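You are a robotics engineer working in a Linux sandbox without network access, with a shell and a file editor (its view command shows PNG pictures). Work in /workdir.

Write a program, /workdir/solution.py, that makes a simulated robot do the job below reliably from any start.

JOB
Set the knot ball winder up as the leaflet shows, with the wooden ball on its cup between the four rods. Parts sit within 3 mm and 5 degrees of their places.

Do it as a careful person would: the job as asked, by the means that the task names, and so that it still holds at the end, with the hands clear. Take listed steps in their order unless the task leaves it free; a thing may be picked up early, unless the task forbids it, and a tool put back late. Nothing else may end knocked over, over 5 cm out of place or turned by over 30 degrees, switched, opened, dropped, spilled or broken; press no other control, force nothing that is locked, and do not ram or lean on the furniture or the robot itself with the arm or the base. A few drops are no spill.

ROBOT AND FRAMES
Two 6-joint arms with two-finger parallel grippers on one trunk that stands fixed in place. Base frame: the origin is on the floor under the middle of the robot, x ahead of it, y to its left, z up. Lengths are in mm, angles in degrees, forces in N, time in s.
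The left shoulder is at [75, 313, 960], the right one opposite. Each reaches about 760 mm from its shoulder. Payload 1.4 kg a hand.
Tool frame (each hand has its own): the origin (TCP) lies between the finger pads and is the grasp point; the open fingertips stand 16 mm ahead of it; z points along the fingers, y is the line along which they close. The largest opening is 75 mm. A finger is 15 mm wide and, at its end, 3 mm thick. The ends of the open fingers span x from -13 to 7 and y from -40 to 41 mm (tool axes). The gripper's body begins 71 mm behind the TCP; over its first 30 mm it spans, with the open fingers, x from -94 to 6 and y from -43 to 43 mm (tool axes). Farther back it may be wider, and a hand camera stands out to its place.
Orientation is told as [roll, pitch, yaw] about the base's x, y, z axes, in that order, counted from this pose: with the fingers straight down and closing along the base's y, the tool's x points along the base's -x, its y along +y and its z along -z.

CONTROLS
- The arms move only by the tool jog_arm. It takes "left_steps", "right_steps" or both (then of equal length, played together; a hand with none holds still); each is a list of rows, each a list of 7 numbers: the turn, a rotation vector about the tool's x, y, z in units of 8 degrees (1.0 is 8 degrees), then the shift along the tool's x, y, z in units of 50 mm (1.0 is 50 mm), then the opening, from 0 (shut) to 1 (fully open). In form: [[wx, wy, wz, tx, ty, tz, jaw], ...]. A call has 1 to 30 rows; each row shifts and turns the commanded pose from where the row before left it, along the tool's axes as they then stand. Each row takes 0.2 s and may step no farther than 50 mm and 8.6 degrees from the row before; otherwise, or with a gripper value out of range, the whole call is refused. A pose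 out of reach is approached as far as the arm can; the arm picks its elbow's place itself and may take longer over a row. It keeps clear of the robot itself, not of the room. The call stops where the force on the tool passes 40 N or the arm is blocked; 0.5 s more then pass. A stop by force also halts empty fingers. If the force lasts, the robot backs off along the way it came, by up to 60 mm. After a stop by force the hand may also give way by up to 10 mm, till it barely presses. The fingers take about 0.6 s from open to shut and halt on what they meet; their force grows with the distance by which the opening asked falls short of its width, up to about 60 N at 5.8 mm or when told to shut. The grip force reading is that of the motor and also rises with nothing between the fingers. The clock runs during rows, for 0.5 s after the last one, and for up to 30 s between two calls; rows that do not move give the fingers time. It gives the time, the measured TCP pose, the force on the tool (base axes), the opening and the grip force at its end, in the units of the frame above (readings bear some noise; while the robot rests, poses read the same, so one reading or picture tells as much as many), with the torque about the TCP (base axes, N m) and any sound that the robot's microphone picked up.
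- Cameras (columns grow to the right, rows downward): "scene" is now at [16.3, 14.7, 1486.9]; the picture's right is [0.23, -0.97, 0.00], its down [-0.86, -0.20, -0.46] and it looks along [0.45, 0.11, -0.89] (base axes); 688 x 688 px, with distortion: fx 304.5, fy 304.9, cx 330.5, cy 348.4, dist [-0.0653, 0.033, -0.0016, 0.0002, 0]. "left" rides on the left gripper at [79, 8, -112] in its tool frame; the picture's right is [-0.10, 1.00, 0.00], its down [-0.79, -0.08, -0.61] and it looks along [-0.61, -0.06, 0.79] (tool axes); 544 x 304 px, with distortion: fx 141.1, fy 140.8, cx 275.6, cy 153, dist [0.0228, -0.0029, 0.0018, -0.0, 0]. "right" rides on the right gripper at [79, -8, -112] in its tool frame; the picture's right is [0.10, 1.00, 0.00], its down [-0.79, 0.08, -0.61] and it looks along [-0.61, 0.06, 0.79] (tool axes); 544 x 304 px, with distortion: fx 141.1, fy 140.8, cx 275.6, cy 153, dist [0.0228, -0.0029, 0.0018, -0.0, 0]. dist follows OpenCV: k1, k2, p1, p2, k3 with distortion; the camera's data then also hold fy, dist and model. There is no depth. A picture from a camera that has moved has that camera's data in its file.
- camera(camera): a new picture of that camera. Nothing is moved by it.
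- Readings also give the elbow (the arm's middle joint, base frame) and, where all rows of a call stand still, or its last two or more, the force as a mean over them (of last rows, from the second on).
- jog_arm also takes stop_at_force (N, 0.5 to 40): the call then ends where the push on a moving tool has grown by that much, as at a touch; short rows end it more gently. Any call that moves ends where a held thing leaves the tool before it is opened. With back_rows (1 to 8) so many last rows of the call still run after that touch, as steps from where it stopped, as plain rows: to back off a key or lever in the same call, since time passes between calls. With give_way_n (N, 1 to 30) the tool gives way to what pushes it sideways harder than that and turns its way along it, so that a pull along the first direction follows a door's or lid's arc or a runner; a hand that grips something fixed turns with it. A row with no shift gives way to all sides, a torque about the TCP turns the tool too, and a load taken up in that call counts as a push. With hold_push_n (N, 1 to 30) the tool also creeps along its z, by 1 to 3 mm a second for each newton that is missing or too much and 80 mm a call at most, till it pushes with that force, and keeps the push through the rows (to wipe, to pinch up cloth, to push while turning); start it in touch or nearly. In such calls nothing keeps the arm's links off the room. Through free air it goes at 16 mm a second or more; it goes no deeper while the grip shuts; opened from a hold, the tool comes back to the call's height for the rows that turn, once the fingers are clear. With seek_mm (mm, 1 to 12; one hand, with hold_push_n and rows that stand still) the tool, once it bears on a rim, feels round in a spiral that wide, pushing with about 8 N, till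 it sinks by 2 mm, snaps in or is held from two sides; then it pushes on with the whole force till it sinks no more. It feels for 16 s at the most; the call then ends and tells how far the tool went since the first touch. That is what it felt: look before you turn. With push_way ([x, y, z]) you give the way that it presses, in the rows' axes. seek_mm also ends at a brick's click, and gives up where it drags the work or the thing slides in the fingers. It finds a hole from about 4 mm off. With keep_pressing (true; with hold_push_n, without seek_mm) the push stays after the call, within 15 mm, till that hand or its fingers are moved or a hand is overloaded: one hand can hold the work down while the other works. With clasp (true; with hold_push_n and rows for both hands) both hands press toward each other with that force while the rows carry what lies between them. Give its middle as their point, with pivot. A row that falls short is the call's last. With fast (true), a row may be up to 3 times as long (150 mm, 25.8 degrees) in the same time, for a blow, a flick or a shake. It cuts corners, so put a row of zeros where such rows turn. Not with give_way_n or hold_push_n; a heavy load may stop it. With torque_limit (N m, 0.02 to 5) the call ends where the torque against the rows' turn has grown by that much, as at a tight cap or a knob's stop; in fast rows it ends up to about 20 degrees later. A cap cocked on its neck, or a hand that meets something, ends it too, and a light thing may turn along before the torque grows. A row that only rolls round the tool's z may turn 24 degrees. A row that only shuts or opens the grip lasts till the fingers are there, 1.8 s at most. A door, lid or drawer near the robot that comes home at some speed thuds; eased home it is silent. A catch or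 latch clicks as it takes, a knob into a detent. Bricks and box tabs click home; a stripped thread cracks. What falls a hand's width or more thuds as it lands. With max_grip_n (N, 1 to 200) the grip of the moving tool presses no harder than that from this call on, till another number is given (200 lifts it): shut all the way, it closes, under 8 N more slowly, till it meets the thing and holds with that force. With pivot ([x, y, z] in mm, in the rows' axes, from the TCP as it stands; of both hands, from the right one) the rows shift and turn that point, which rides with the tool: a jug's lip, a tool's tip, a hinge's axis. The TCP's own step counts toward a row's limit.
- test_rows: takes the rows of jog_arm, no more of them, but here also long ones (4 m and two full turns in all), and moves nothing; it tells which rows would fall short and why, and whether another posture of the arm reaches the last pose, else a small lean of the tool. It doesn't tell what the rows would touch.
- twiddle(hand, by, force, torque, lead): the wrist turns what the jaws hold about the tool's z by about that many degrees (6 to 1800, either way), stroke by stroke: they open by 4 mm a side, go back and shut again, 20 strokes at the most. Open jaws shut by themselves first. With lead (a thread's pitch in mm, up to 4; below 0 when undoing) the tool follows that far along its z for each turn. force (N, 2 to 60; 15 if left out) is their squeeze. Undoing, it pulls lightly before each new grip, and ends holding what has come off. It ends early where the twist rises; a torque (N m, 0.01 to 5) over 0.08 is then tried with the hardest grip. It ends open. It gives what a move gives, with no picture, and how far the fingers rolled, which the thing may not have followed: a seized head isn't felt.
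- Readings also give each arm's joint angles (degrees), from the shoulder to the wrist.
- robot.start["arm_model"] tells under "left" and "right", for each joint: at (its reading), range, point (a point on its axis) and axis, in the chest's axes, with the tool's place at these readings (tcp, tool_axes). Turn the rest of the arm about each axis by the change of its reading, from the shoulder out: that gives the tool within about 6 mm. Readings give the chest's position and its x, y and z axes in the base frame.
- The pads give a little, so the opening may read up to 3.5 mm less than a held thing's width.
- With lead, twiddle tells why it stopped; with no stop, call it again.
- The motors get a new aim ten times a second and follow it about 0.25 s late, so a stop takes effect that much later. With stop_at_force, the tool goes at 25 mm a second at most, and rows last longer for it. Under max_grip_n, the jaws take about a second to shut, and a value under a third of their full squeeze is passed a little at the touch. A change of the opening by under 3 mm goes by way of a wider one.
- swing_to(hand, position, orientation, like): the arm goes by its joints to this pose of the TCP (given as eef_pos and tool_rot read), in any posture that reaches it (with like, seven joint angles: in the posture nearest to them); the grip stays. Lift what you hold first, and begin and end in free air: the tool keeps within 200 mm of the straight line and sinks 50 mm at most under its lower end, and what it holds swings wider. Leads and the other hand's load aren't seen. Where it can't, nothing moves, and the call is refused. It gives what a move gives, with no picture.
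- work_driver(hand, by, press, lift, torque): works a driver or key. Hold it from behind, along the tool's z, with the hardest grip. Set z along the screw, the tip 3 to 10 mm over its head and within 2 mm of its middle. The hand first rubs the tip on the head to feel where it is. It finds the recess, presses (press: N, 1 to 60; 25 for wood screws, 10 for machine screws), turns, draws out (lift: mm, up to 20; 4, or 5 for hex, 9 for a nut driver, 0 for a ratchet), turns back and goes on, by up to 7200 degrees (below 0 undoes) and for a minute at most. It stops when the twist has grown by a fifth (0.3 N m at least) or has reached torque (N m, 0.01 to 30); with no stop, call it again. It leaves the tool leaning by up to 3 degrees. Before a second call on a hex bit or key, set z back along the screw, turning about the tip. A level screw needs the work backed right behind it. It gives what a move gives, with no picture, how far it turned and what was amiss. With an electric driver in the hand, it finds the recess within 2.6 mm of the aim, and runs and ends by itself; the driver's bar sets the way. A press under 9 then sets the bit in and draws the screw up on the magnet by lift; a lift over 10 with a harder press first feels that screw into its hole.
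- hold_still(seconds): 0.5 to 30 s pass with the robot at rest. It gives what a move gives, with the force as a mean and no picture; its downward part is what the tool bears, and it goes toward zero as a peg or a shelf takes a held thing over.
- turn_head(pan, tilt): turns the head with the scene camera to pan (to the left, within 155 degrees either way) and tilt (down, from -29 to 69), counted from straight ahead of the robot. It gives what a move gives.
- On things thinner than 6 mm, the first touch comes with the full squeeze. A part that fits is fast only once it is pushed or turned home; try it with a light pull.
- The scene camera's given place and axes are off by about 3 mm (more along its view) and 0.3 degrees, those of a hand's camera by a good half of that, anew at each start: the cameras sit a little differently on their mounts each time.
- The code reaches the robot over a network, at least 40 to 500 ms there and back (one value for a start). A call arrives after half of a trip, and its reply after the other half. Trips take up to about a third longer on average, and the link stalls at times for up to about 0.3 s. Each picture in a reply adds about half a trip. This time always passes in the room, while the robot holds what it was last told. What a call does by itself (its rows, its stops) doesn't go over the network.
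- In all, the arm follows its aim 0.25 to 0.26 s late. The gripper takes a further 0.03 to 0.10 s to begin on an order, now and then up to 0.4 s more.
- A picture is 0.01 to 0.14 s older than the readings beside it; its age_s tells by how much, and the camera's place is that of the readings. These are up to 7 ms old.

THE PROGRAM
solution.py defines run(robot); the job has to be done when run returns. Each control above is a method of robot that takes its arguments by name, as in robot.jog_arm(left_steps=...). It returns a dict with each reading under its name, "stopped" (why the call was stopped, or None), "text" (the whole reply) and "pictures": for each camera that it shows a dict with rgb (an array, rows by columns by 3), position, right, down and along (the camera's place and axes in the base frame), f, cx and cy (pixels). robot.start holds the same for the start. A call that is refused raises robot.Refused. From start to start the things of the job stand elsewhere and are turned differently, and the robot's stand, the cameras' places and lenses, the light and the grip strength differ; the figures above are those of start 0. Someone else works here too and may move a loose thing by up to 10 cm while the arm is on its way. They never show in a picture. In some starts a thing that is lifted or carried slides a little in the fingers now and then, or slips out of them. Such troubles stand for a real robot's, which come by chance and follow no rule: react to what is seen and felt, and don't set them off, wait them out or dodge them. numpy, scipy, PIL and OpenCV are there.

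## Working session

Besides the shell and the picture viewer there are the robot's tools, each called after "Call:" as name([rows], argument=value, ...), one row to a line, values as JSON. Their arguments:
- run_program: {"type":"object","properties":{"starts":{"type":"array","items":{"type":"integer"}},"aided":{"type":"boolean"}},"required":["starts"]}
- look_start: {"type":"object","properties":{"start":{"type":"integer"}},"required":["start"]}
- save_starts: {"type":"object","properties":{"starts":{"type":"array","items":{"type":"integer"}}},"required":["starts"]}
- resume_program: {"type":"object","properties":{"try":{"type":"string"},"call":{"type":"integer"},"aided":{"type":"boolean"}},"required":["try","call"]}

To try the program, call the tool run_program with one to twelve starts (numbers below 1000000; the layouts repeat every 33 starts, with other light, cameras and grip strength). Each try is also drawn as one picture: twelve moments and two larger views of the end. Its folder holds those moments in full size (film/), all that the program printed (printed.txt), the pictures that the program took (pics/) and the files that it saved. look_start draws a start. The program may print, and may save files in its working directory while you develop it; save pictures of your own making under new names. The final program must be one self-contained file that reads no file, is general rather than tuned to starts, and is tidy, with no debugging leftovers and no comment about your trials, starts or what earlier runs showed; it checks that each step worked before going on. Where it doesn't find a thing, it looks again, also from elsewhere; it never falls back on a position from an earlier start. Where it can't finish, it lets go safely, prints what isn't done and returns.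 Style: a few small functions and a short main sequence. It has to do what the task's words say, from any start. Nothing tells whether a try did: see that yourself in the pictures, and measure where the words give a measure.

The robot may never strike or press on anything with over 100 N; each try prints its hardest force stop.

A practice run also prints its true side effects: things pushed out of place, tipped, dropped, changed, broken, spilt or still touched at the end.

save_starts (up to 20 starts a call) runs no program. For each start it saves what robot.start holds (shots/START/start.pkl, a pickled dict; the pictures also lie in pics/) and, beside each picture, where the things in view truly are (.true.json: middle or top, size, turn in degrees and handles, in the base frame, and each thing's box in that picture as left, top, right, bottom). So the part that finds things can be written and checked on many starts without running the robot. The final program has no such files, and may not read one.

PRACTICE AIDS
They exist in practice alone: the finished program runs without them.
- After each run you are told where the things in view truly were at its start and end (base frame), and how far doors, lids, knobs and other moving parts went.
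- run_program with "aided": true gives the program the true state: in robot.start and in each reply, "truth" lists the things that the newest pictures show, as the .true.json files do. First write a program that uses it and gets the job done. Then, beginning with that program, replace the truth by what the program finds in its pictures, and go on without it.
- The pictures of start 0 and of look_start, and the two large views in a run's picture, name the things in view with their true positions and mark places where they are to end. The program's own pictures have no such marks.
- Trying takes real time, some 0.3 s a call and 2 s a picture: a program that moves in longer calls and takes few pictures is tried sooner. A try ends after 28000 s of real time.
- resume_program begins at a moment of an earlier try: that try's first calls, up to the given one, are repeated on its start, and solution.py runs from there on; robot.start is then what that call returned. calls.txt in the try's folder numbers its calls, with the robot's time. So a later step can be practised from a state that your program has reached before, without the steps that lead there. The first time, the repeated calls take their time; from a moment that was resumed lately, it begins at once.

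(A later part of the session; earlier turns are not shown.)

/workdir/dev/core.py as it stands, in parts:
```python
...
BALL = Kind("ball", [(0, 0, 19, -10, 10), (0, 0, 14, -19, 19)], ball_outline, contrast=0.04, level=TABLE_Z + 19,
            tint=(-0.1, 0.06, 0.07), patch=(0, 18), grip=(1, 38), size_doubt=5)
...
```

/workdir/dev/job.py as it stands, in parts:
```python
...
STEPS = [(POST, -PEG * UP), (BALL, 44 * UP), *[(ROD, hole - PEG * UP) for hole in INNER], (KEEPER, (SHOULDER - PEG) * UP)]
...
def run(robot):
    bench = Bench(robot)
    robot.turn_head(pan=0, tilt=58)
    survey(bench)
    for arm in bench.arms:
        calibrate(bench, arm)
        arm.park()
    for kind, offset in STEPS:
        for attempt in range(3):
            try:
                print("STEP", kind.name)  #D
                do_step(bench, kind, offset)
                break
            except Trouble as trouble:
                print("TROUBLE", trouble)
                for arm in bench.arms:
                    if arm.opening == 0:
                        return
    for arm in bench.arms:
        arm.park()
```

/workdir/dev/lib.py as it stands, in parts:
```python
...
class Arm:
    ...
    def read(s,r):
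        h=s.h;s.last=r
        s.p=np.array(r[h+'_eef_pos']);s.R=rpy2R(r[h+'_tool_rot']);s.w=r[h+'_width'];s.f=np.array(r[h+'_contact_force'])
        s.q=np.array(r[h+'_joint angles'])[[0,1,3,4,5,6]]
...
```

View /tmp/a.png

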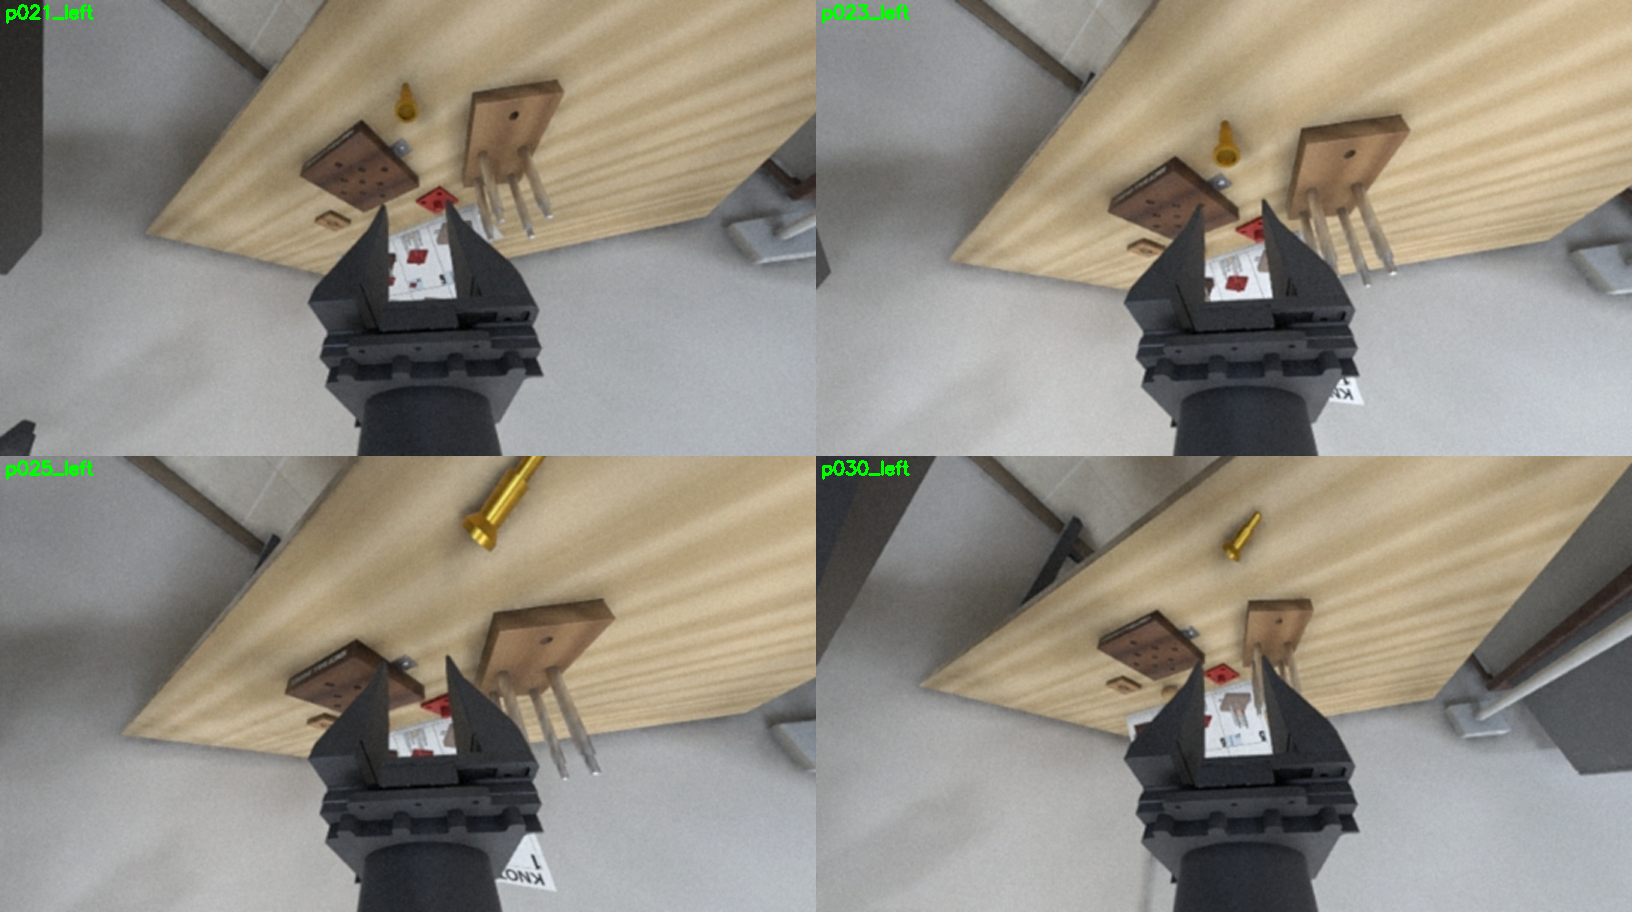

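```bash
cd /workdir; python3 - <<'E'
s=open('dev/job.py').read()
s=s.replace("""    for kind, offset in STEPS:
        for attempt in range(3):
""","""    for kind, offset in STEPS:
        if kind is BALL and not bench.placed:
            continue
        for attempt in range(3):
""")
open('dev/job.py','w').write(s)
E
nproc; free -g | head -2
```

```text
2
               total        used        free      shared  buff/cache   available
Mem:               3           0           3           0           0           3
```

Call:
run_program(starts=[0,2,4,5,6,8,9,10,12,13,14,15], aided=true)

```text
start 0: the program ran to its end; ended at 270 s after 201 calls; force stops 0; side effects: fj post is still touched; picture: runs/018_start0/film.png
truly, at the start (base frame, mm): winding rod middle [568.0, 234.0, 805.0], turned -90.0 degrees; winding rod middle [569.0, 186.0, 805.0], turned -90.0 degrees; winding rod middle [520.0, 233.0, 805.0], turned -90.0 degrees; winding rod middle [521.0, 185.0, 805.0], turned -90.0 degrees; cup post middle [455.0, 87.0, 761.0], turned 54.0 degrees; wooden ball middle [549.0, -89.0, 759.0], turned 157.0 degrees; keeper plate middle [460.0, -156.0, 753.0], turned 124.0 degrees; cord end fuser cord middle [429.0, 691.0, 760.0]; fuser plunger middle [280.0, 850.0, 886.0], slid to -0.0 (shut 0.0, open 22.0); cord end fuser middle [350.0, 850.0, 813.0], turned 180.0 degrees
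truly, at the end (base frame, mm): winding rod middle [568.0, 234.0, 805.0], turned -90.0 degrees; winding rod middle [569.0, 186.0, 805.0], turned -90.0 degrees; winding rod middle [520.0, 233.0, 805.0], turned -90.0 degrees; winding rod middle [521.0, 185.0, 805.0], turned -90.0 degrees; cup post middle [493.0, 13.0, 785.0], turned -2.0 degrees; wooden ball middle [549.0, -89.0, 759.0], turned 157.0 degrees; keeper plate middle [460.0, -156.0, 753.0], turned 124.0 degrees; ball rest middle [555.0, -135.0, 746.0], turned -90.0 degrees; rod block middle [520.0, 209.0, 751.0], turned -90.0 degrees; leaflet middle [752.0, -107.0, 873.0], turned -89.0 degrees
truly, parts that move: fuser plunger slides from 0 (shut) to 22 (open) mm: -0 at the start, -0 to -0 on the way, -0 at the end
real 358s cpu 23s

start 2: the program ran to its end; ended at 406 s after 306 calls; force stops 0; side effects: none; picture: runs/018_start2/film.png
truly, at the start (base frame, mm): winding rod middle [568.0, 154.0, 805.0], turned -84.0 degrees; winding rod middle [572.0, 106.0, 805.0], turned -84.0 degrees; winding rod middle [520.0, 149.0, 805.0], turned -84.0 degrees; winding rod middle [524.0, 101.0, 805.0], turned -84.0 degrees; cup post middle [357.0, 102.0, 761.0], turned -169.0 degrees; wooden ball middle [498.0, -138.0, 759.0], turned -114.0 degrees; keeper plate middle [366.0, -177.0, 753.0], turned 63.0 degrees; rod block middle [522.0, 125.0, 751.0], turned -84.0 degrees; ball rest middle [505.0, -185.0, 746.0], turned -90.0 degrees; leaflet middle [732.0, 71.0, 873.0], turned -89.0 degrees
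truly, at the end (base frame, mm): winding rod middle [427.0, -53.0, 805.0], turned -172.0 degrees; winding rod middle [427.0, -17.0, 805.0], turned -104.0 degrees; winding rod middle [463.0, -53.0, 805.0], turned -108.0 degrees; winding rod middle [463.0, -17.0, 805.0], turned -54.0 degrees; wooden ball middle [445.0, -35.0, 806.0], turned -154.0 degrees; keeper plate middle [445.0, -35.0, 861.0], turned 90.0 degrees; ball rest middle [505.0, -185.0, 746.0], turned -90.0 degrees; rod block middle [519.0, 126.0, 751.0], turned -84.0 degrees
real 511s cpu 68s

start 4: the program ran to its end; ended at 407 s after 227 calls; force stops 0; side effects: none; picture: runs/018_start4/film.png
truly, at the start (base frame, mm): winding rod middle [395.0, 309.0, 805.0], turned -70.0 degrees; winding rod middle [411.0, 264.0, 805.0], turned -70.0 degrees; winding rod middle [349.0, 293.0, 805.0], turned -70.0 degrees; winding rod middle [366.0, 248.0, 805.0], turned -70.0 degrees; cup post middle [294.0, 175.0, 761.0], turned -75.0 degrees; wooden ball middle [469.0, -24.0, 759.0], turned 156.0 degrees; keeper plate middle [380.0, -196.0, 753.0], turned -176.0 degrees; rod block middle [358.0, 270.0, 751.0], turned -70.0 degrees; ball rest middle [455.0, -85.0, 746.0], turned -90.0 degrees; cord end fuser cord middle [329.0, 741.0, 760.0]
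truly, at the end (base frame, mm): winding rod middle [377.0, 47.0, 805.0], turned -61.0 degrees; winding rod middle [377.0, 83.0, 805.0], turned -102.0 degrees; winding rod middle [413.0, 47.0, 805.0], turned -105.0 degrees; winding rod middle [413.0, 83.0, 805.0], turned -55.0 degrees; cup post middle [395.0, 65.0, 768.0], turned -79.0 degrees; wooden ball middle [395.0, 65.0, 806.0], turned -172.0 degrees; keeper plate middle [395.0, 65.0, 861.0], turned -179.0 degrees; rod block middle [358.0, 269.0, 751.0], turned -71.0 degrees; ball rest middle [455.0, -85.0, 746.0], turned -90.0 degrees
real 484s cpu 63s

start 5: the program ran to its end; ended at 406 s after 235 calls; force stops 0; side effects: none; picture: runs/018_start5/film.png
truly, at the start (base frame, mm): winding rod middle [407.0, 181.0, 805.0], turned -59.0 degrees; winding rod middle [431.0, 140.0, 805.0], turned -59.0 degrees; winding rod middle [365.0, 157.0, 805.0], turned -59.0 degrees; winding rod middle [390.0, 115.0, 805.0], turned -59.0 degrees; cup post middle [503.0, 31.0, 761.0], turned 99.0 degrees; wooden ball middle [332.0, -237.0, 759.0], turned -127.0 degrees; keeper plate middle [547.0, -94.0, 753.0], turned 87.0 degrees; rod block middle [378.0, 136.0, 751.0], turned -59.0 degrees; ball rest middle [455.0, -185.0, 746.0], turned -90.0 degrees; cord end fuser plug middle [330.0, 553.0, 830.0], turned 180.0 degrees; leaflet middle [703.0, -55.0, 873.0], turned -93.0 degrees
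truly, at the end (base frame, mm): winding rod middle [377.0, -17.0, 805.0], turned -84.0 degrees; winding rod middle [377.0, -53.0, 805.0], turned -72.0 degrees; winding rod middle [413.0, -17.0, 805.0], turned -92.0 degrees; winding rod middle [413.0, -53.0, 805.0], turned -59.0 degrees; cup post middle [395.0, -35.0, 768.0], turned 79.0 degrees; wooden ball middle [395.0, -35.0, 806.0], turned -101.0 degrees; keeper plate middle [395.0, -35.0, 861.0], turned 90.0 degrees; rod block middle [376.0, 134.0, 751.0], turned -60.0 degrees; ball rest middle [455.0, -185.0, 746.0], turned -90.0 degrees
real 489s cpu 62s

start 6: the program ran to its end; ended at 447 s after 243 calls; force stops 0; side effects: none; picture: runs/018_start6/film.png
truly, at the start (base frame, mm): winding rod middle [518.0, 134.0, 805.0], turned -91.0 degrees; winding rod middle [517.0, 86.0, 805.0], turned -91.0 degrees; winding rod middle [470.0, 134.0, 805.0], turned -91.0 degrees; winding rod middle [469.0, 86.0, 805.0], turned -91.0 degrees; cup post middle [649.0, 163.0, 761.0], turned -20.0 degrees; wooden ball middle [427.0, -206.0, 767.0], turned -71.0 degrees; keeper plate middle [481.0, -364.0, 753.0], turned -103.0 degrees; rod block middle [469.0, 110.0, 751.0], turned -91.0 degrees; ball rest middle [427.0, -206.0, 746.0], turned -71.0 degrees
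truly, at the end (base frame, mm): winding rod middle [477.0, -67.0, 805.0], turned -113.0 degrees; winding rod middle [477.0, -103.0, 805.0], turned -90.0 degrees; winding rod middle [513.0, -103.0, 805.0], turned -111.0 degrees; winding rod middle [513.0, -67.0, 805.0], turned -122.0 degrees; cup post middle [495.0, -85.0, 768.0], turned -50.0 degrees; wooden ball middle [495.0, -85.0, 806.0], turned -62.0 degrees; keeper plate middle [495.0, -85.0, 861.0], turned -90.0 degrees; ball rest middle [427.0, -204.0, 746.0], turned -70.0 degrees; rod block middle [467.0, 110.0, 751.0], turned -91.0 degrees; cord end fuser cord middle [429.0, 591.0, 760.0]
real 493s cpu 53s

start 8: the program ran to its end; ended at 344 s after 202 calls; force stops 0; side effects: none; picture: runs/018_start8/film.png
truly, at the start (base frame, mm): winding rod middle [487.0, 194.0, 805.0], turned -85.0 degrees; winding rod middle [491.0, 146.0, 805.0], turned -85.0 degrees; winding rod middle [439.0, 190.0, 805.0], turned -85.0 degrees; winding rod middle [443.0, 142.0, 805.0], turned -85.0 degrees; cup post middle [589.0, -17.0, 761.0], turned -180.0 degrees; wooden ball middle [423.0, -180.0, 759.0], turned 103.0 degrees; keeper plate middle [405.0, -279.0, 753.0], turned -161.0 degrees; cord end fuser cord middle [379.0, 641.0, 760.0]; ball rest middle [505.0, -185.0, 746.0], turned -90.0 degrees; fuser plunger middle [230.0, 800.0, 886.0], slid to -0.0 (shut 0.0, open 22.0); rod block middle [441.0, 166.0, 751.0], turned -85.0 degrees; cord end fuser middle [300.0, 800.0, 813.0], turned 180.0 degrees; fuser power key middle [375.0, 830.0, 792.0], slid to -0.0 (shut 0.0, open 2.0)
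truly, at the end (base frame, mm): winding rod middle [427.0, -53.0, 805.0], turned -83.0 degrees; winding rod middle [427.0, -17.0, 805.0], turned -77.0 degrees; winding rod middle [463.0, -53.0, 805.0], turned -111.0 degrees; winding rod middle [463.0, -17.0, 805.0], turned -70.0 degrees; cup post middle [535.0, 37.0, 748.0], turned -146.0 degrees; wooden ball middle [423.0, -180.0, 759.0], turned 103.0 degrees; keeper plate middle [445.0, -35.0, 861.0], turned -89.0 degrees; rod block middle [440.0, 165.0, 751.0], turned -85.0 degrees; ball rest middle [505.0, -185.0, 746.0], turned -90.0 degrees
truly, parts that move: fuser plunger slides from 0 (shut) to 22 (open) mm: -0 at the start, -0 to -0 on the way, -0 at the end; fuser power key slides from 0 (shut) to 2 (open) mm: -0 at the start, -0 to -0 on the way, -0 at the end
real 461s cpu 68s

start 9: the program ran to its end; ended at 383 s after 262 calls; force stops 0; side effects: none; picture: runs/018_start9/film.png
truly, at the start (base frame, mm): winding rod middle [540.0, 235.0, 805.0], turned -85.0 degrees; winding rod middle [544.0, 188.0, 805.0], turned -85.0 degrees; winding rod middle [492.0, 231.0, 805.0], turned -85.0 degrees; winding rod middle [496.0, 183.0, 805.0], turned -85.0 degrees; cup post middle [593.0, 121.0, 761.0], turned 58.0 degrees; wooden ball middle [541.0, -67.0, 759.0], turned 81.0 degrees; keeper plate middle [536.0, -233.0, 753.0], turned 161.0 degrees; cord end fuser cord middle [429.0, 691.0, 760.0]; ball rest middle [555.0, -135.0, 746.0], turned -90.0 degrees; fuser plunger middle [280.0, 850.0, 886.0], slid to -0.0 (shut 0.0, open 22.0); cord end fuser middle [350.0, 850.0, 813.0], turned 180.0 degrees; rod block middle [494.0, 207.0, 751.0], turned -85.0 degrees
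truly, at the end (base frame, mm): winding rod middle [477.0, -3.0, 805.0], turned -69.0 degrees; winding rod middle [477.0, 33.0, 805.0], turned -106.0 degrees; winding rod middle [513.0, -3.0, 805.0], turned -110.0 degrees; winding rod middle [513.0, 33.0, 805.0], turned -56.0 degrees; cup post middle [495.0, 15.0, 768.0], turned 32.0 degrees; wooden ball middle [495.0, 15.0, 806.0], turned 96.0 degrees; keeper plate middle [496.0, 15.0, 861.0], turned 180.0 degrees; rod block middle [493.0, 205.0, 751.0], turned -86.0 degrees
truly, parts that move: fuser plunger slides from 0 (shut) to 22 (open) mm: -0 at the start, -0 to -0 on the way, -0 at the end
real 497s cpu 64s

start 10: the program ran to its end; ended at 219 s after 198 calls; force stops 0; side effects: fj post is still touched; picture: runs/018_start10/film.png
truly, at the start (base frame, mm): winding rod middle [516.0, 250.0, 805.0], turned -76.0 degrees; winding rod middle [528.0, 203.0, 805.0], turned -76.0 degrees; winding rod middle [469.0, 238.0, 805.0], turned -76.0 degrees; winding rod middle [481.0, 191.0, 805.0], turned -76.0 degrees; cup post middle [616.0, 79.0, 761.0], turned 62.0 degrees; wooden ball middle [644.0, -9.0, 759.0], turned -57.0 degrees; keeper plate middle [399.0, -241.0, 753.0], turned -140.0 degrees; ball rest middle [555.0, -135.0, 746.0], turned -90.0 degrees; cord end fuser cord middle [429.0, 691.0, 760.0]; rod block middle [475.0, 215.0, 751.0], turned -76.0 degrees; cord end fuser middle [350.0, 850.0, 813.0], turned 180.0 degrees
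truly, at the end (base frame, mm): winding rod middle [516.0, 250.0, 805.0], turned -76.0 degrees; winding rod middle [528.0, 203.0, 805.0], turned -76.0 degrees; winding rod middle [469.0, 238.0, 805.0], turned -76.0 degrees; winding rod middle [481.0, 191.0, 805.0], turned -76.0 degrees; cup post middle [492.0, 17.0, 786.0], turned 51.0 degrees; wooden ball middle [644.0, -9.0, 759.0], turned -57.0 degrees; keeper plate middle [399.0, -241.0, 753.0], turned -140.0 degrees; ball rest middle [555.0, -135.0, 746.0], turned -90.0 degrees; rod block middle [475.0, 215.0, 751.0], turned -76.0 degrees; leaflet middle [807.0, 132.0, 873.0], turned -85.0 degrees
real 269s cpu 23s

start 12: the program ran to its end; ended at 330 s after 235 calls; force stops 0; side effects: none; picture: runs/018_start12/film.png
truly, at the start (base frame, mm): winding rod middle [532.0, 155.0, 805.0], turned -94.0 degrees; winding rod middle [529.0, 107.0, 805.0], turned -94.0 degrees; winding rod middle [484.0, 158.0, 805.0], turned -94.0 degrees; winding rod middle [481.0, 110.0, 805.0], turned -94.0 degrees; cup post middle [356.0, 149.0, 761.0], turned -75.0 degrees; wooden ball middle [538.0, -198.0, 767.0], turned -125.0 degrees; keeper plate middle [417.0, -181.0, 753.0], turned -154.0 degrees; rod block middle [483.0, 134.0, 751.0], turned -94.0 degrees; ball rest middle [538.0, -198.0, 746.0], turned -125.0 degrees; cord end fuser cord middle [379.0, 641.0, 760.0]
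truly, at the end (base frame, mm): winding rod middle [427.0, -53.0, 805.0], turned -166.0 degrees; winding rod middle [427.0, -17.0, 805.0], turned -112.0 degrees; winding rod middle [463.0, -53.0, 805.0], turned -117.0 degrees; winding rod middle [463.0, -17.0, 805.0], turned -64.0 degrees; cup post middle [445.0, -35.0, 768.0], turned -84.0 degrees; wooden ball middle [445.0, -35.0, 806.0], turned -88.0 degrees; keeper plate middle [445.0, -35.0, 861.0], turned -90.0 degrees; rod block middle [482.0, 136.0, 751.0], turned -93.0 degrees; ball rest middle [537.0, -197.0, 746.0], turned -124.0 degrees
real 467s cpu 62s

start 13: the program ran to its end; ended at 249 s after 198 calls; force stops 0; side effects: fj post is still touched; picture: runs/018_start13/film.png
truly, at the start (base frame, mm): winding rod middle [510.0, 186.0, 805.0], turned -100.0 degrees; winding rod middle [502.0, 139.0, 805.0], turned -100.0 degrees; winding rod middle [463.0, 194.0, 805.0], turned -100.0 degrees; winding rod middle [455.0, 147.0, 805.0], turned -100.0 degrees; cup post middle [495.0, -105.0, 761.0], turned -164.0 degrees; wooden ball middle [392.0, -239.0, 767.0], turned -85.0 degrees; keeper plate middle [480.0, -180.0, 753.0], turned -27.0 degrees; cord end fuser cord middle [379.0, 641.0, 760.0]; ball rest middle [392.0, -239.0, 746.0], turned -85.0 degrees; fuser plunger middle [230.0, 800.0, 886.0], slid to -0.0 (shut 0.0, open 22.0); cord end fuser middle [300.0, 800.0, 813.0], turned 180.0 degrees; rod block middle [459.0, 170.0, 751.0], turned -100.0 degrees; fuser power key middle [375.0, 830.0, 792.0], slid to -0.0 (shut 0.0, open 2.0)
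truly, at the end (base frame, mm): winding rod middle [510.0, 186.0, 805.0], turned -100.0 degrees; winding rod middle [502.0, 139.0, 805.0], turned -100.0 degrees; winding rod middle [463.0, 194.0, 805.0], turned -100.0 degrees; winding rod middle [455.0, 147.0, 805.0], turned -100.0 degrees; cup post middle [435.0, -25.0, 785.0], turned -147.0 degrees; wooden ball middle [392.0, -239.0, 767.0], turned -85.0 degrees; keeper plate middle [480.0, -180.0, 753.0], turned -27.0 degrees; rod block middle [459.0, 170.0, 751.0], turned -100.0 degrees; ball rest middle [392.0, -239.0, 746.0], turned -85.0 degrees; leaflet middle [754.0, -50.0, 873.0], turned -99.0 degrees
truly, parts that move: fuser plunger slides from 0 (shut) to 22 (open) mm: -0 at the start, -0 to -0 on the way, -0 at the end; fuser power key slides from 0 (shut) to 2 (open) mm: -0 at the start, -0 to -0 on the way, -0 at the end
real 320s cpu 21s

start 14: the program ran to its end; ended at 425 s after 323 calls; force stops 0; side effects: fj ball on the floor; picture: runs/018_start14/film.png
truly, at the start (base frame, mm): winding rod middle [560.0, 94.0, 805.0], turned -115.0 degrees; winding rod middle [540.0, 51.0, 805.0], turned -115.0 degrees; winding rod middle [517.0, 115.0, 805.0], turned -115.0 degrees; winding rod middle [496.0, 71.0, 805.0], turned -115.0 degrees; cup post middle [382.0, -195.0, 761.0], turned 65.0 degrees; wooden ball middle [563.0, -174.0, 759.0], turned 179.0 degrees; keeper plate middle [462.0, -381.0, 753.0], turned 98.0 degrees; cord end fuser plug middle [380.0, 503.0, 830.0], turned 180.0 degrees; cord end fuser cord middle [379.0, 591.0, 760.0]; ball rest middle [505.0, -235.0, 746.0], turned -90.0 degrees; cord end fuser middle [300.0, 750.0, 813.0], turned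 180.0 degrees; fuser power key middle [375.0, 780.0, 792.0], slid to -0.0 (shut 0.0, open 2.0); rod block middle [506.0, 93.0, 751.0], turned -115.0 degrees
truly, at the end (base frame, mm): winding rod middle [427.0, -67.0, 805.0], turned -138.0 degrees; winding rod middle [427.0, -103.0, 805.0], turned -108.0 degrees; winding rod middle [463.0, -103.0, 805.0], turned -139.0 degrees; winding rod middle [463.0, -67.0, 805.0], turned -139.0 degrees; cup post middle [445.0, -85.0, 768.0], turned 78.0 degrees; wooden ball middle [-232.0, -549.0, 19.0], turned 31.0 degrees; keeper plate middle [445.0, -85.0, 861.0], turned 180.0 degrees; ball rest middle [505.0, -235.0, 746.0], turned -90.0 degrees; cord end fuser cord middle [379.0, 591.0, 760.0]; rod block middle [506.0, 93.0, 751.0], turned -115.0 degrees
truly, parts that move: fuser power key slides from 0 (shut) to 2 (open) mm: -0 at the start, -0 to -0 on the way, -0 at the end
real 537s cpu 68s

start 15: the program ran to its end; ended at 378 s after 264 calls; force stops 0; side effects: fj rod2 is still touched; picture: runs/018_start15/film.png
truly, at the start (base frame, mm): winding rod middle [311.0, 185.0, 805.0], turned -99.0 degrees; winding rod middle [304.0, 138.0, 805.0], turned -99.0 degrees; winding rod middle [264.0, 193.0, 805.0], turned -99.0 degrees; winding rod middle [256.0, 145.0, 805.0], turned -99.0 degrees; cup post middle [341.0, 337.0, 761.0], turned -91.0 degrees; wooden ball middle [292.0, -235.0, 759.0], turned -132.0 degrees; keeper plate middle [395.0, -52.0, 753.0], turned -121.0 degrees; rod block middle [260.0, 169.0, 751.0], turned -99.0 degrees; ball rest middle [355.0, -135.0, 746.0], turned -90.0 degrees; leaflet middle [614.0, -54.0, 873.0], turned -87.0 degrees
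truly, at the end (base frame, mm): winding rod middle [311.0, 185.0, 805.0], turned -99.0 degrees; winding rod middle [304.0, 137.0, 805.0], turned -99.0 degrees; winding rod middle [310.0, 2.0, 830.0], turned -124.0 degrees; winding rod middle [256.0, 145.0, 805.0], turned -99.0 degrees; cup post middle [295.0, 15.0, 768.0], turned -146.0 degrees; wooden ball middle [292.0, -235.0, 759.0], turned -132.0 degrees; keeper plate middle [395.0, -52.0, 753.0], turned -121.0 degrees; ball rest middle [355.0, -135.0, 746.0], turned -90.0 degrees; rod block middle [260.0, 169.0, 751.0], turned -99.0 degrees; leaflet middle [614.0, -54.0, 873.0], turned -87.0 degrees
real 487s cpu 56s
```

```bash
cd /workdir; for s in 0 10 13; do dev/lg 018_start$s/ 4 125 | grep -v scene | head -34; done
```

```text
== /workdir/runs/018_start0/*/out.txt
== /workdir/runs/018_start10/*/out.txt
== /workdir/runs/018_start13/*/out.txtgrep: /workdir/runs/018_start0/*/out.txt: No such file or directory
grep: /workdir/runs/018_start10/*/out.txt: No such file or directory
grep: /workdir/runs/018_start13/*/out.txt: No such file or directory
```

```bash
cd /workdir; dev/lg 018_start8/ 4 125 | grep -vE "scene (rod|keep|ball)" | head -30;  dev/lg 018_start14/ 4 125 | grep -vE "scene (rod|keep|cup)" | sed -n '/STEP ball/,/STEP rod/p' | head -40; dev/lg 018_start15/ 4 125 | grep -vE "scene (rod|keep|cup)" | sed -n '/STEP ball/,$p' | head -50
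```

```text
== /workdir/runs/018_start8/*/out.txtgrep: /workdir/runs/018_start8/*/out.txt: No such file or directory
grep: /workdir/runs/018_start14/*/out.txt: No such file or directory
grep: /workdir/runs/018_start15/*/out.txt: No such file or directory
```

```bash
cd /workdir; cat > dev/lg <<'E'
#!/bin/bash
# lg RUN LEVEL : log lines indented by less than LEVEL
for f in /workdir/runs/$1/out.txt; do echo "== $f"; grep -vE "^ {${2:-3},}" $f | sed -E 's/ +/ /g; s/\[ /[/g; s/-0\.([] ])/0\1/g; s/\.([] ])/\1/g' | cut -c1-${3:-150}; done
E
for s in 0 10 13; do dev/lg 018_start$s 4 125 | grep -v scene | head -28; done
```

```text
== /workdir/runs/018_start0/out.txt
STEP cup post
 plan cup post right cost 6.2 tilt 35 aside 45 0 [463.2 89.5 740 ]
 #21 locate cup post 0.66/50 [-0.5 0.9 0 0 0 0 ] err [-0.6 0.6 0 ] tilt 0
 #23 locate cup post 0.56/50 [0.1 0.8 0.1 0 0 0 ] err [-0.5 1.4 0.1] tilt 0
 #25 locate cup post 0.55/50 [-0.1 0.6 0.1 0 0 0 ] err [-0.6 2.1 0.2] tilt 0
 #27 locate cup post 0.53/50 [-0.1 0.3 0 0 0 0 ] err [-0.7 2.4 0.3] tilt 0
 #28 gripped 20.7 [21.2 0.6 37.9]
 #30 held cup post w20.7 0.75/38 [-0.2 -0.1 0 -0.2 -0.1 0 ] slid 2.3 [-0.2 -3.7 1.4 -6.6 -0.4 0.4] err [-0.6 2.4 0.1] tilt 1
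 carry at 782
 #32 held cup post w20.7 0.71/37 [0 -0.3 -0.1 -0.3 0.1 0 ] slid 4.5 [-3.1 -2.9 1.4 -5.4 6 0.4] err [1.9 1.4 -0.6] tilt 1
 #34 held cup post w20.7 0.71/36 [-0.1 -0.2 0 -0.3 0.1 0 ] slid 5.5 [-2.8 -2.7 1.1 -5.7 6.1 0.5] err [2 1.5 -0.5] tilt 2
 SLID [2.6 -0.5 -3.1 0.5 8.3 -1 ]
 #36 held cup post w20.7 0.67/38 [0.6 0.4 -0.5 -0.1 0.1 0 ] slid 1.9 [0.3 0.3 -1 -0.6 1.2 -0.1] err [2.4 2.2 0.4] tilt 8
 #42 peck 0.0 0.0 [0.3 -0.1 -4.5 0 -0.2 -0.1] [1.9 2 0.7]
 #45 held cup post w20.7 0.62/37 [0.2 0.1 -0.2 -0.1 0.1 0 ] slid 0.2 err [2.6 2.9 -0.2] tilt 9
 #48 held cup post w20.7 0.80/38 [0.3 0.2 -0.1 0.1 0.1 -0.1] slid -0.5 err [2.5 1.9 -0.1] tilt 8
 #54 peck 0.7 0.0 [0.8 0.2 -5.3 0 0.1 0 ] [1.7 1.1 0.2]
 #57 held cup post w20.7 0.64/38 [0 0.4 -0.1 0 0.1 0 ] slid -0.6 err [3.1 3 -0.5] tilt 9
 #60 held cup post w20.7 0.82/38 [0.1 0 -0.1 -0.1 0.1 0 ] slid -0.1 err [3 3.2 0.1] tilt 8
 #66 peck -1.2 0.0 [0 1.8 -4.3 0.2 -0.2 0 ] [2.6 2 0 ]
 #69 held cup post w20.7 0.63/39 [0 0.4 0 0 0.1 0 ] slid -0.3 err [3.1 2.8 0 ] tilt 9
 #72 held cup post w20.7 0.84/38 [0.2 0.1 0 0 0 0 ] slid -0.9 err [4 3.4 -0.2] tilt 9
 #75 peck 2.0 0.0 [1.5 0.7 -4.7 -0.2 0.1 -0.3] [1.3 1.5 0.9]
 #78 held cup post w20.7 0.66/38 [0.1 0 0 -0.1 0 0 ] slid -1.0 err [3.4 2.3 -0.4] tilt 9
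 #81 held cup post w20.7 0.84/38 [0 0 -0.2 -0.1 0.1 0 ] slid -0.5 err [3.8 3.3 -1 ] tilt 8
 #87 peck 0.0 1.2 [-0.1 3.3 -1 0.5 -0.4 0.1] [-0.5 -1 2 ]
 #88 held cup post w20.7 0.75/38 [0.1 -0.1 0 -0.1 0 0 ] slid 0.2 err [4.2 2.8 -0.4] tilt 10
== /workdir/runs/018_start10/out.txt
STEP cup post
 plan cup post left cost 4.9 tilt 35 aside 0 0 [625.1 82.6 740 ]
 #21 locate cup post 0.76/50 [-1.8 -0.9 0 0.1 0.1 0 ] err [2.3 0.4 0 ] tilt 0
 #23 locate cup post 0.70/50 [-0.4 -0.1 -0.1 0 0 0 ] err [1.8 0.3 -0.2] tilt 0
 #25 locate cup post 0.72/50 [0.1 -1 0.3 0 0.1 0 ] err [2 -0.6 0.1] tilt 0
 #27 locate cup post 0.77/50 [0.1 0.2 0 0.1 0.1 0 ] err [2.1 -0.5 0.2] tilt 0
 #30 gripped 20.8 [22.5 0.2 37.5]
 #32 held cup post w20.8 0.59/37 [-0.2 0.1 0 0.4 0 0 ] slid 3.6 [-4.5 1.4 1.9 2.9 6.5 -0.3] err [2.8 -0.4 0.4] tilt 4
 #34 held cup post w20.8 0.58/39 [0.3 1.4 -0.1 0.7 -0.1 0 ] slid 1.4 [-2.9 1.3 1.3 3.1 6.6 -0.3] err [3 0 0.6] tilt 5
 carry at 782
 #36 held cup post w20.8 0.60/39 [-0.1 0 0 0.1 0 0 ] slid 3.2 [-3.7 2.3 1.7 4.3 5.6 -0.4] err [2.4 -0.2 -0.2] tilt 4
 #38 held cup post w20.8 0.56/39 [0 -0.1 0.2 0 0.1 0 ] slid 3.0 [-3.5 2.1 1.9 4.8 5.4 -0.7] err [2.5 0.3 -0.2] tilt 4
 SLID [2.3 -0.1 -3.8 -0.6 7.1 1.1]
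 #40 held cup post w20.8 0.66/37 [0.3 -0.3 -0.3 0.3 -0.2 -0.1] slid 2.2 [0.2 -0.2 -0.4 0.9 -0.2 -0.4] err [1.6 -0.1 1.4] tilt
 #46 peck 0.0 0.0 [-0.2 -0.3 -6.8 0 -0.2 0 ] [-1.3 -0.5 0.4]
 #49 held cup post w20.8 0.45/37 [0.2 -0.4 -0.2 0 0 0 ] slid 6.1 [-1.1 -0.7 -0.1 0.2 0.7 0 ] err [2.5 -0.4 1.1] tilt 8
 #51 held cup post w20.8 0.69/38 [0.7 -0.6 0 0.2 -0.2 -0.1] slid -0.4 err [3 -1.5 0.7] tilt 7
 #54 held cup post w20.8 0.72/38 [-1 0.6 -0.4 0.3 -0.2 -0.1] slid 3.4 [-0.7 0.4 -1.1 1.4 0.7 -0.4] err [-0.1 0.8 2 ] tilt 7
 #56 held cup post w20.8 0.73/38 [-0.6 0.5 -0.3 0.2 -0.2 -0.1] slid 1.8 [0.6 -0.3 -1.3 1.6 0.5 -0.5] err [-0.9 1 1.5] tilt 6
 #62 peck 0.7 0.0 [2.9 -1 0.1 -0.4 -0.4 0.1] [-1.1 0.7 3.1]
 #63 held cup post w20.8 0.74/38 [0.2 0.1 0 0.2 -0.1 0 ] slid 1.5 [0.4 0.1 -0.2 1.3 0.5 -0.4] err [0.1 0.3 1.5] tilt 8
 #66 held cup post w20.8 0.76/38 [0.2 -0.2 0.2 0.2 -0.1 0 ] slid 0.5 err [1.5 -1.2 0.4] tilt 7
 #72 peck -1.2 0.0 [-0.1 0 -5.4 -0.2 -0.2 0 ] [2.6 -1.7 -0.5]
 #75 held cup post w20.8 0.59/39 [-0.2 -0.3 0 0.1 0 0 ] slid 1.8 [-1.2 -0.3 -0.1 0.5 1.5 0 ] err [1.9 -1.4 0.7] tilt 8
 #78 held cup post w20.8 0.70/38 [0 0.2 -0.2 0.1 0.1 0 ] slid 2.2 [0.4 0.5 -0.4 1.3 0.7 -0.4] err [1.8 -0.7 0.3] tilt 6
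 #83 peck 2.0 0.0 [3 -2.9 -0.3 -0.3 -0.6 0 ] [-2.3 1.7 2 ]
 #84 held cup post w20.8 0.75/38 [0.1 0.1 0 0.1 0 0 ] slid 1.2 [0.5 0.3 -0.2 1.1 0.5 -0.3] err [1.2 -1.5 0.6] tilt 8
== /workdir/runs/018_start13/out.txt
STEP cup post
 plan cup post left cost 6.1 tilt 40 aside -15 0 [498.6 -105.4 740 ]
 #21 locate cup post 0.65/50 [-2.1 -3.5 0 0 -0.1 0 ] err [0.3 -4.3 0 ] tilt 0
 #23 locate cup post 0.56/50 [1 1.8 -0.6 0 0 0 ] err [1.3 -2.5 -0.5] tilt 0
 #25 locate cup post 0.54/50 [-0.1 -0.1 0 0 -0.1 0 ] err [1.2 -2.6 -0.5] tilt 0
 #27 locate cup post 0.54/50 [0.1 -0.1 0.3 0 0 0 ] err [1.3 -2.7 -0.2] tilt 0
 #28 gripped 20.5 [24.6 0.4 34.8]
 #30 held cup post w20.5 0.79/38 [0 0 0.2 0 0.4 0 ] slid 5.4 [-0.9 1.8 0.9 3.4 2.4 0.1] err [0.9 -2.4 0.4] tilt 1
 #32 held cup post w20.5 0.83/36 [-1 -0.4 -0.1 0 0.3 0 ] slid -0.2 err [0.6 -1.7 0 ] tilt 2
 carry at 782
 #34 held cup post w20.5 0.71/35 [0.3 0.3 0.1 0.1 0 0 ] slid 4.2 [-2.1 2.9 1.6 4.8 4.9 -0.1] err [1.7 -1.4 -0.8] tilt 0
 #36 held cup post w20.5 0.76/36 [0.3 0.2 0.2 0.1 0.1 0 ] slid 1.7 [-1.9 2.4 1.5 4.8 4.9 -0.1] err [1.3 -1.2 -0.1] tilt 1
 #38 held cup post w20.5 0.64/37 [0.1 0.2 0 0.1 0 0 ] slid 3.0 [-4.7 4.6 1.9 7 7.4 -0.2] err [1.5 -2.2 0 ] tilt 1
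 #40 held cup post w20.5 0.76/37 [0 0.2 0.1 0.2 0.2 0 ] slid 3.3 [-4.5 4.5 2.1 7.1 7.5 -0.2] err [1.5 -1.3 -0.2] tilt 1
 SLID [3.7 0.5 -5.6 -0.2 10.3 0.5]
 #46 peck 0.0 0.0 [2.2 -2.4 0.5 -0.5 -0.6 -0.1] [-1.1 0.3 2.1]
 #47 held cup post w20.5 0.83/39 [0.2 -0.2 0 -0.1 -0.1 0 ] slid -0.0 err [0.6 0 1.3] tilt 11
 #50 held cup post w20.5 0.75/39 [0.2 -0.2 0.1 -0.1 -0.1 0 ] slid -0.1 err [4.4 -4.1 0 ] tilt 9
 #56 peck 0.7 0.0 [2 -2.1 -4.3 -0.2 -0.4 0 ] [-0.2 1.1 1.1]
 #59 held cup post w20.5 0.60/36 [0.2 0.4 0 0.1 0 0 ] slid 5.9 [3.8 -2.5 0 -3.4 -4.6 -0.1] err [4.2 -4.7 -0.3] tilt 9
 #61 held cup post w20.5 0.75/39 [-0.2 0.1 0.1 0.1 0.1 0 ] slid 0.4 err [4.3 -4.5 -0.2] tilt 9
 #64 held cup post w20.5 0.82/36 [0.2 0.4 0 0.1 0.1 0 ] slid 3.2 [-0.6 1.2 0.2 0.7 1 0.2] err [5.6 -5.3 -0.6] tilt 8
 #66 held cup post w20.5 0.83/37 [0.3 0.1 0.2 0 0 0 ] slid 1.4 [-1.1 1.5 0.6 0.7 1.1 0.2] err [6.3 -6.1 -0.7] tilt 7
 #72 peck -1.2 0.0 [2 -1.6 -1.3 -0.6 -0.5 -0.1] [-1.6 0.8 3.9]
 #73 held cup post w20.5 0.76/37 [-0.4 -0.4 0.2 0 0.1 0 ] slid 3.2 [-2.6 0.9 0.7 0.2 0.8 0 ] err [6.4 -4.8 -0.3] tilt 10
 #75 held cup post w20.5 0.81/38 [-0.1 0.1 -0.1 0.1 0 0 ] slid -5.0 err [5.5 -6 -0.3] tilt 8
 #78 held cup post w20.5 0.83/37 [0 0.2 0 0 0.1 0 ] slid 1.4 [-1.1 1.2 0.3 0.6 0.7 0.1] err [5.3 -5.9 -1.1] tilt 9
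```

```bash
cd /workdir; dev/lg 018_start8 4 125 | grep -vE "scene (rod|keep|ball)" | head -14;  dev/lg 018_start14 4 125 | grep -vE "scene (rod|keep|cup)" | sed -n '/STEP ball/,/STEP rod/p' | head -30; dev/lg 018_start15 4 125 | grep -vE "scene (rod|keep|cup)" | sed -n '/STEP ball/,$p' | head -40
```

```text
== /workdir/runs/018_start8/out.txt
 #4 scene cup post 0.83 0.32 err [2.3 0.5 -0.2] tilt 0
STEP cup post
 #19 scene cup post 0.83 0.33 err [2.3 0.5 -0.2] tilt 0
 plan cup post right cost 5.8 tilt 40 aside 0 0 [591.1 -13.3 740 ]
 #21 locate cup post 0.77/50 [-1.5 2.1 0 -0.1 0 0 ] err [0.8 2.6 0 ] tilt 0
 #23 locate cup post 0.77/50 [0.7 0.6 0.3 0 0 0 ] err [1.5 3.1 0.3] tilt 0
 #25 locate cup post 0.12/50 [0.5 -0.8 0.5 0 0 0 ] err [56 -51.7 13.8] tilt 79
TROUBLE the cup post isn't where it was
STEP cup post
 #28 scene cup post 0.26 0.25 err [-9.7 -10.6 12.9] tilt 79
 plan cup post left cost 3.6 tilt 25 aside 15 0 [525.2 29.6 740 ]
 #30 locate cup post 0.33/50 [7.3 10.1 0 0 -0.1 0 ] err [-2.4 -0.5 13 ] tilt 79
 #32 locate cup post 0.24/50 [0.8 0.7 0.2 0 0.1 0 ] err [-1.5 0.2 13.2] tilt 79
STEP ball
 #49 scene ball rest 0.57 0.42 err [0.6 -1.2 0.1] tilt 0
 #49 scene ball 0.64 0.49 err [2.5 -1.7 -0.1] tilt 0
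 plan ball right cost 3.1 tilt 25 aside 0 0 [568.8 -174.5 759 ]
 #51 locate ball 0.66/36 [0.6 1.8 -3.9 0 0 0 ] err [3.1 0.1 -3.9] tilt 0
 #53 locate ball 0.70/36 [0.1 0.8 1.4 0 0 0 ] err [3.2 0.9 -2.5] tilt 0
 #55 locate ball 0.79/36 [0.6 0 0.6 0 0 0 ] err [3.8 1 -1.9] tilt 0
 #57 locate ball 0.75/36 [-0.1 0 0.6 0 0 0 ] err [3.6 0.9 -1.3] tilt 0
 #58 gripped 36.2 [-1.8 0 4.6]
 #60 held ball w36.2 0.94/22 [-0.4 1 -0.1 0 0 0 ] slid -0.2 err [2.8 0.8 -0.7] tilt 1
 carry at 826
 #62 held ball w36.2 0.75/22 [-0.3 -0.1 -0.3 0 0 0 ] slid 1.1 [-1.2 -0.8 0.1 0 0 0 ] err [1.2 0.9 -0.9] tilt 1
 seat [0.1 1.2 -0.9 0 0.1 0.1] [0.3 0.6 1.9]
 #70 inspect cup post 0.43/50 [0.3 0.4 0.5 0.2 0.1 0 ] err [0 0 0] tilt 0
 #70 inspect ball 0.94/36 [0 -0.1 0 0 0 0 ] err [0 0 0] tilt 5
STEP rod
STEP ball
 #63 scene ball rest 0.67 0.46 err [0.7 -1 0 ] tilt 0
 #63 scene ball 0.75 0.43 err [1 -1.2 0 ] tilt 0
 plan ball right cost 1.7 tilt 25 aside 0 0 [292.4 -232.1 759 ]
 #65 locate ball 0.78/36 [0.1 0.4 -1.8 0 0 0 ] err [1.2 -0.8 -1.8] tilt 0
 #67 locate ball 0.63/36 [0.5 0.1 -0.1 0 0 0 ] err [1.7 -0.6 -1.9] tilt 0
 #68 jog_arm: right hand out of reach, approached as far as the arm can: row 3 (row 3: the arm would meet the robot's body; s
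TROUBLE the right arm was stopped: None
STEP ball
 #72 scene ball rest 0.65 0.45 err [0.6 -1.2 0.1] tilt 0
 #72 scene ball 0.77 0.43 err [0.8 -1 -0.1] tilt 0
 plan ball right cost 1.7 tilt 25 aside 0 0 [292.2 -231.9 759 ]
 #74 locate ball 0.76/36 [0.2 0.4 -2 0 0 0 ] err [1 -0.6 -2 ] tilt 0
 #76 locate ball 0.72/36 [0.5 -0.1 0 0 0 0 ] err [1.5 -0.7 -2 ] tilt 0
 #77 jog_arm: right hand out of reach, approached as far as the arm can: row 3 (row 3: the arm would meet the robot's body; s
TROUBLE the right arm was stopped: None
STEP ball
 #81 scene ball rest 0.62 0.45 err [0.7 -1 0.1] tilt 0
 #81 scene ball 0.78 0.43 err [0.9 -1.2 -0.1] tilt 0
 plan ball right cost 1.7 tilt 25 aside 0 0 [292.3 -232.1 759 ]
 #83 locate ball 0.75/36 [0.3 0.9 -2.1 0 0 0 ] err [1.1 -0.3 -2.1] tilt 0
 #85 locate ball 0.69/36 [0.4 0 0.1 0 0 0 ] err [1.5 -0.3 -2 ] tilt 0
 #86 jog_arm: right hand out of reach, approached as far as the arm can: row 3 (row 3: the arm would meet the robot's body; s
TROUBLE the right arm was stopped: None
STEP rod
 #90 scene ball rest 0.68 0.46 err [0.7 -1.1 0 ] tilt 0
 #90 scene ball 0.76 0.44 err [1 -1.2 0 ] tilt 0
 plan rod left cost 1.7 tilt 25 aside 0 0 [263.4 197.4 747 ]
 #92 locate rod block 0.64/258 [-0.4 0.3 -0.2 -0.1 -0.3 0.1] err [-0.2 0.8 -0.2] tilt 0
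 #93 locate rod block 0.64/258 [0 0.1 -0.1 -0.1 -0.2 0.1] err [-0.2 0.9 -0.3] tilt 0
 #95 locate rod block 0.61/221 [-0.2 0.5 0.5 0 -0.1 0.1] err [-0.4 1.4 0.1] tilt 0
 #97 locate rod block 0.66/192 [0 -0.3 0.1 0 -0.1 0.1] err [-0.4 1.1 0.3] tilt 0
 #98 gripped 10.4 [34.9 -0.3 86.8]
 #100 held rod w10.4 0.65/47 [0.1 -1.1 0.8 0.6 -0.3 0 ] slid -1.5 err [-1 1.3 1.3] tilt 1
 carry at 882
 #102 held rod w10.4 0.52/47 [0.3 0.5 -0.2 0.2 -0.1 0 ] slid 6.7 [0.2 0.6 -3.5 1.2 0.7 -0.1] err [-0.1 0 2.3] tilt 1
 #104 held rod w10.4 0.53/47 [-0.3 0.4 0 0.2 0.2 0 ] slid 0.4 err [-0.4 0.9 1.8] tilt 1
 #107 held rod w10.4 0.53/36 [0.3 0.2 0 0 0 0 ] slid 10.6 [3.9 -4 1.6 -3.4 -2.8 -0.1] err [0.2 0.1 1.2] tilt 0
 #109 held rod w10.4 0.55/43 [0.2 0.4 0.1 0.2 0 0 ] slid 3.8 [3.8 -4.2 2.2 -3.7 -2.9 -0.1] err [-0.4 0 1.4] tilt 1
 SLID [-6.1 0.2 0.2 0.2 -4.7 0.1]
```

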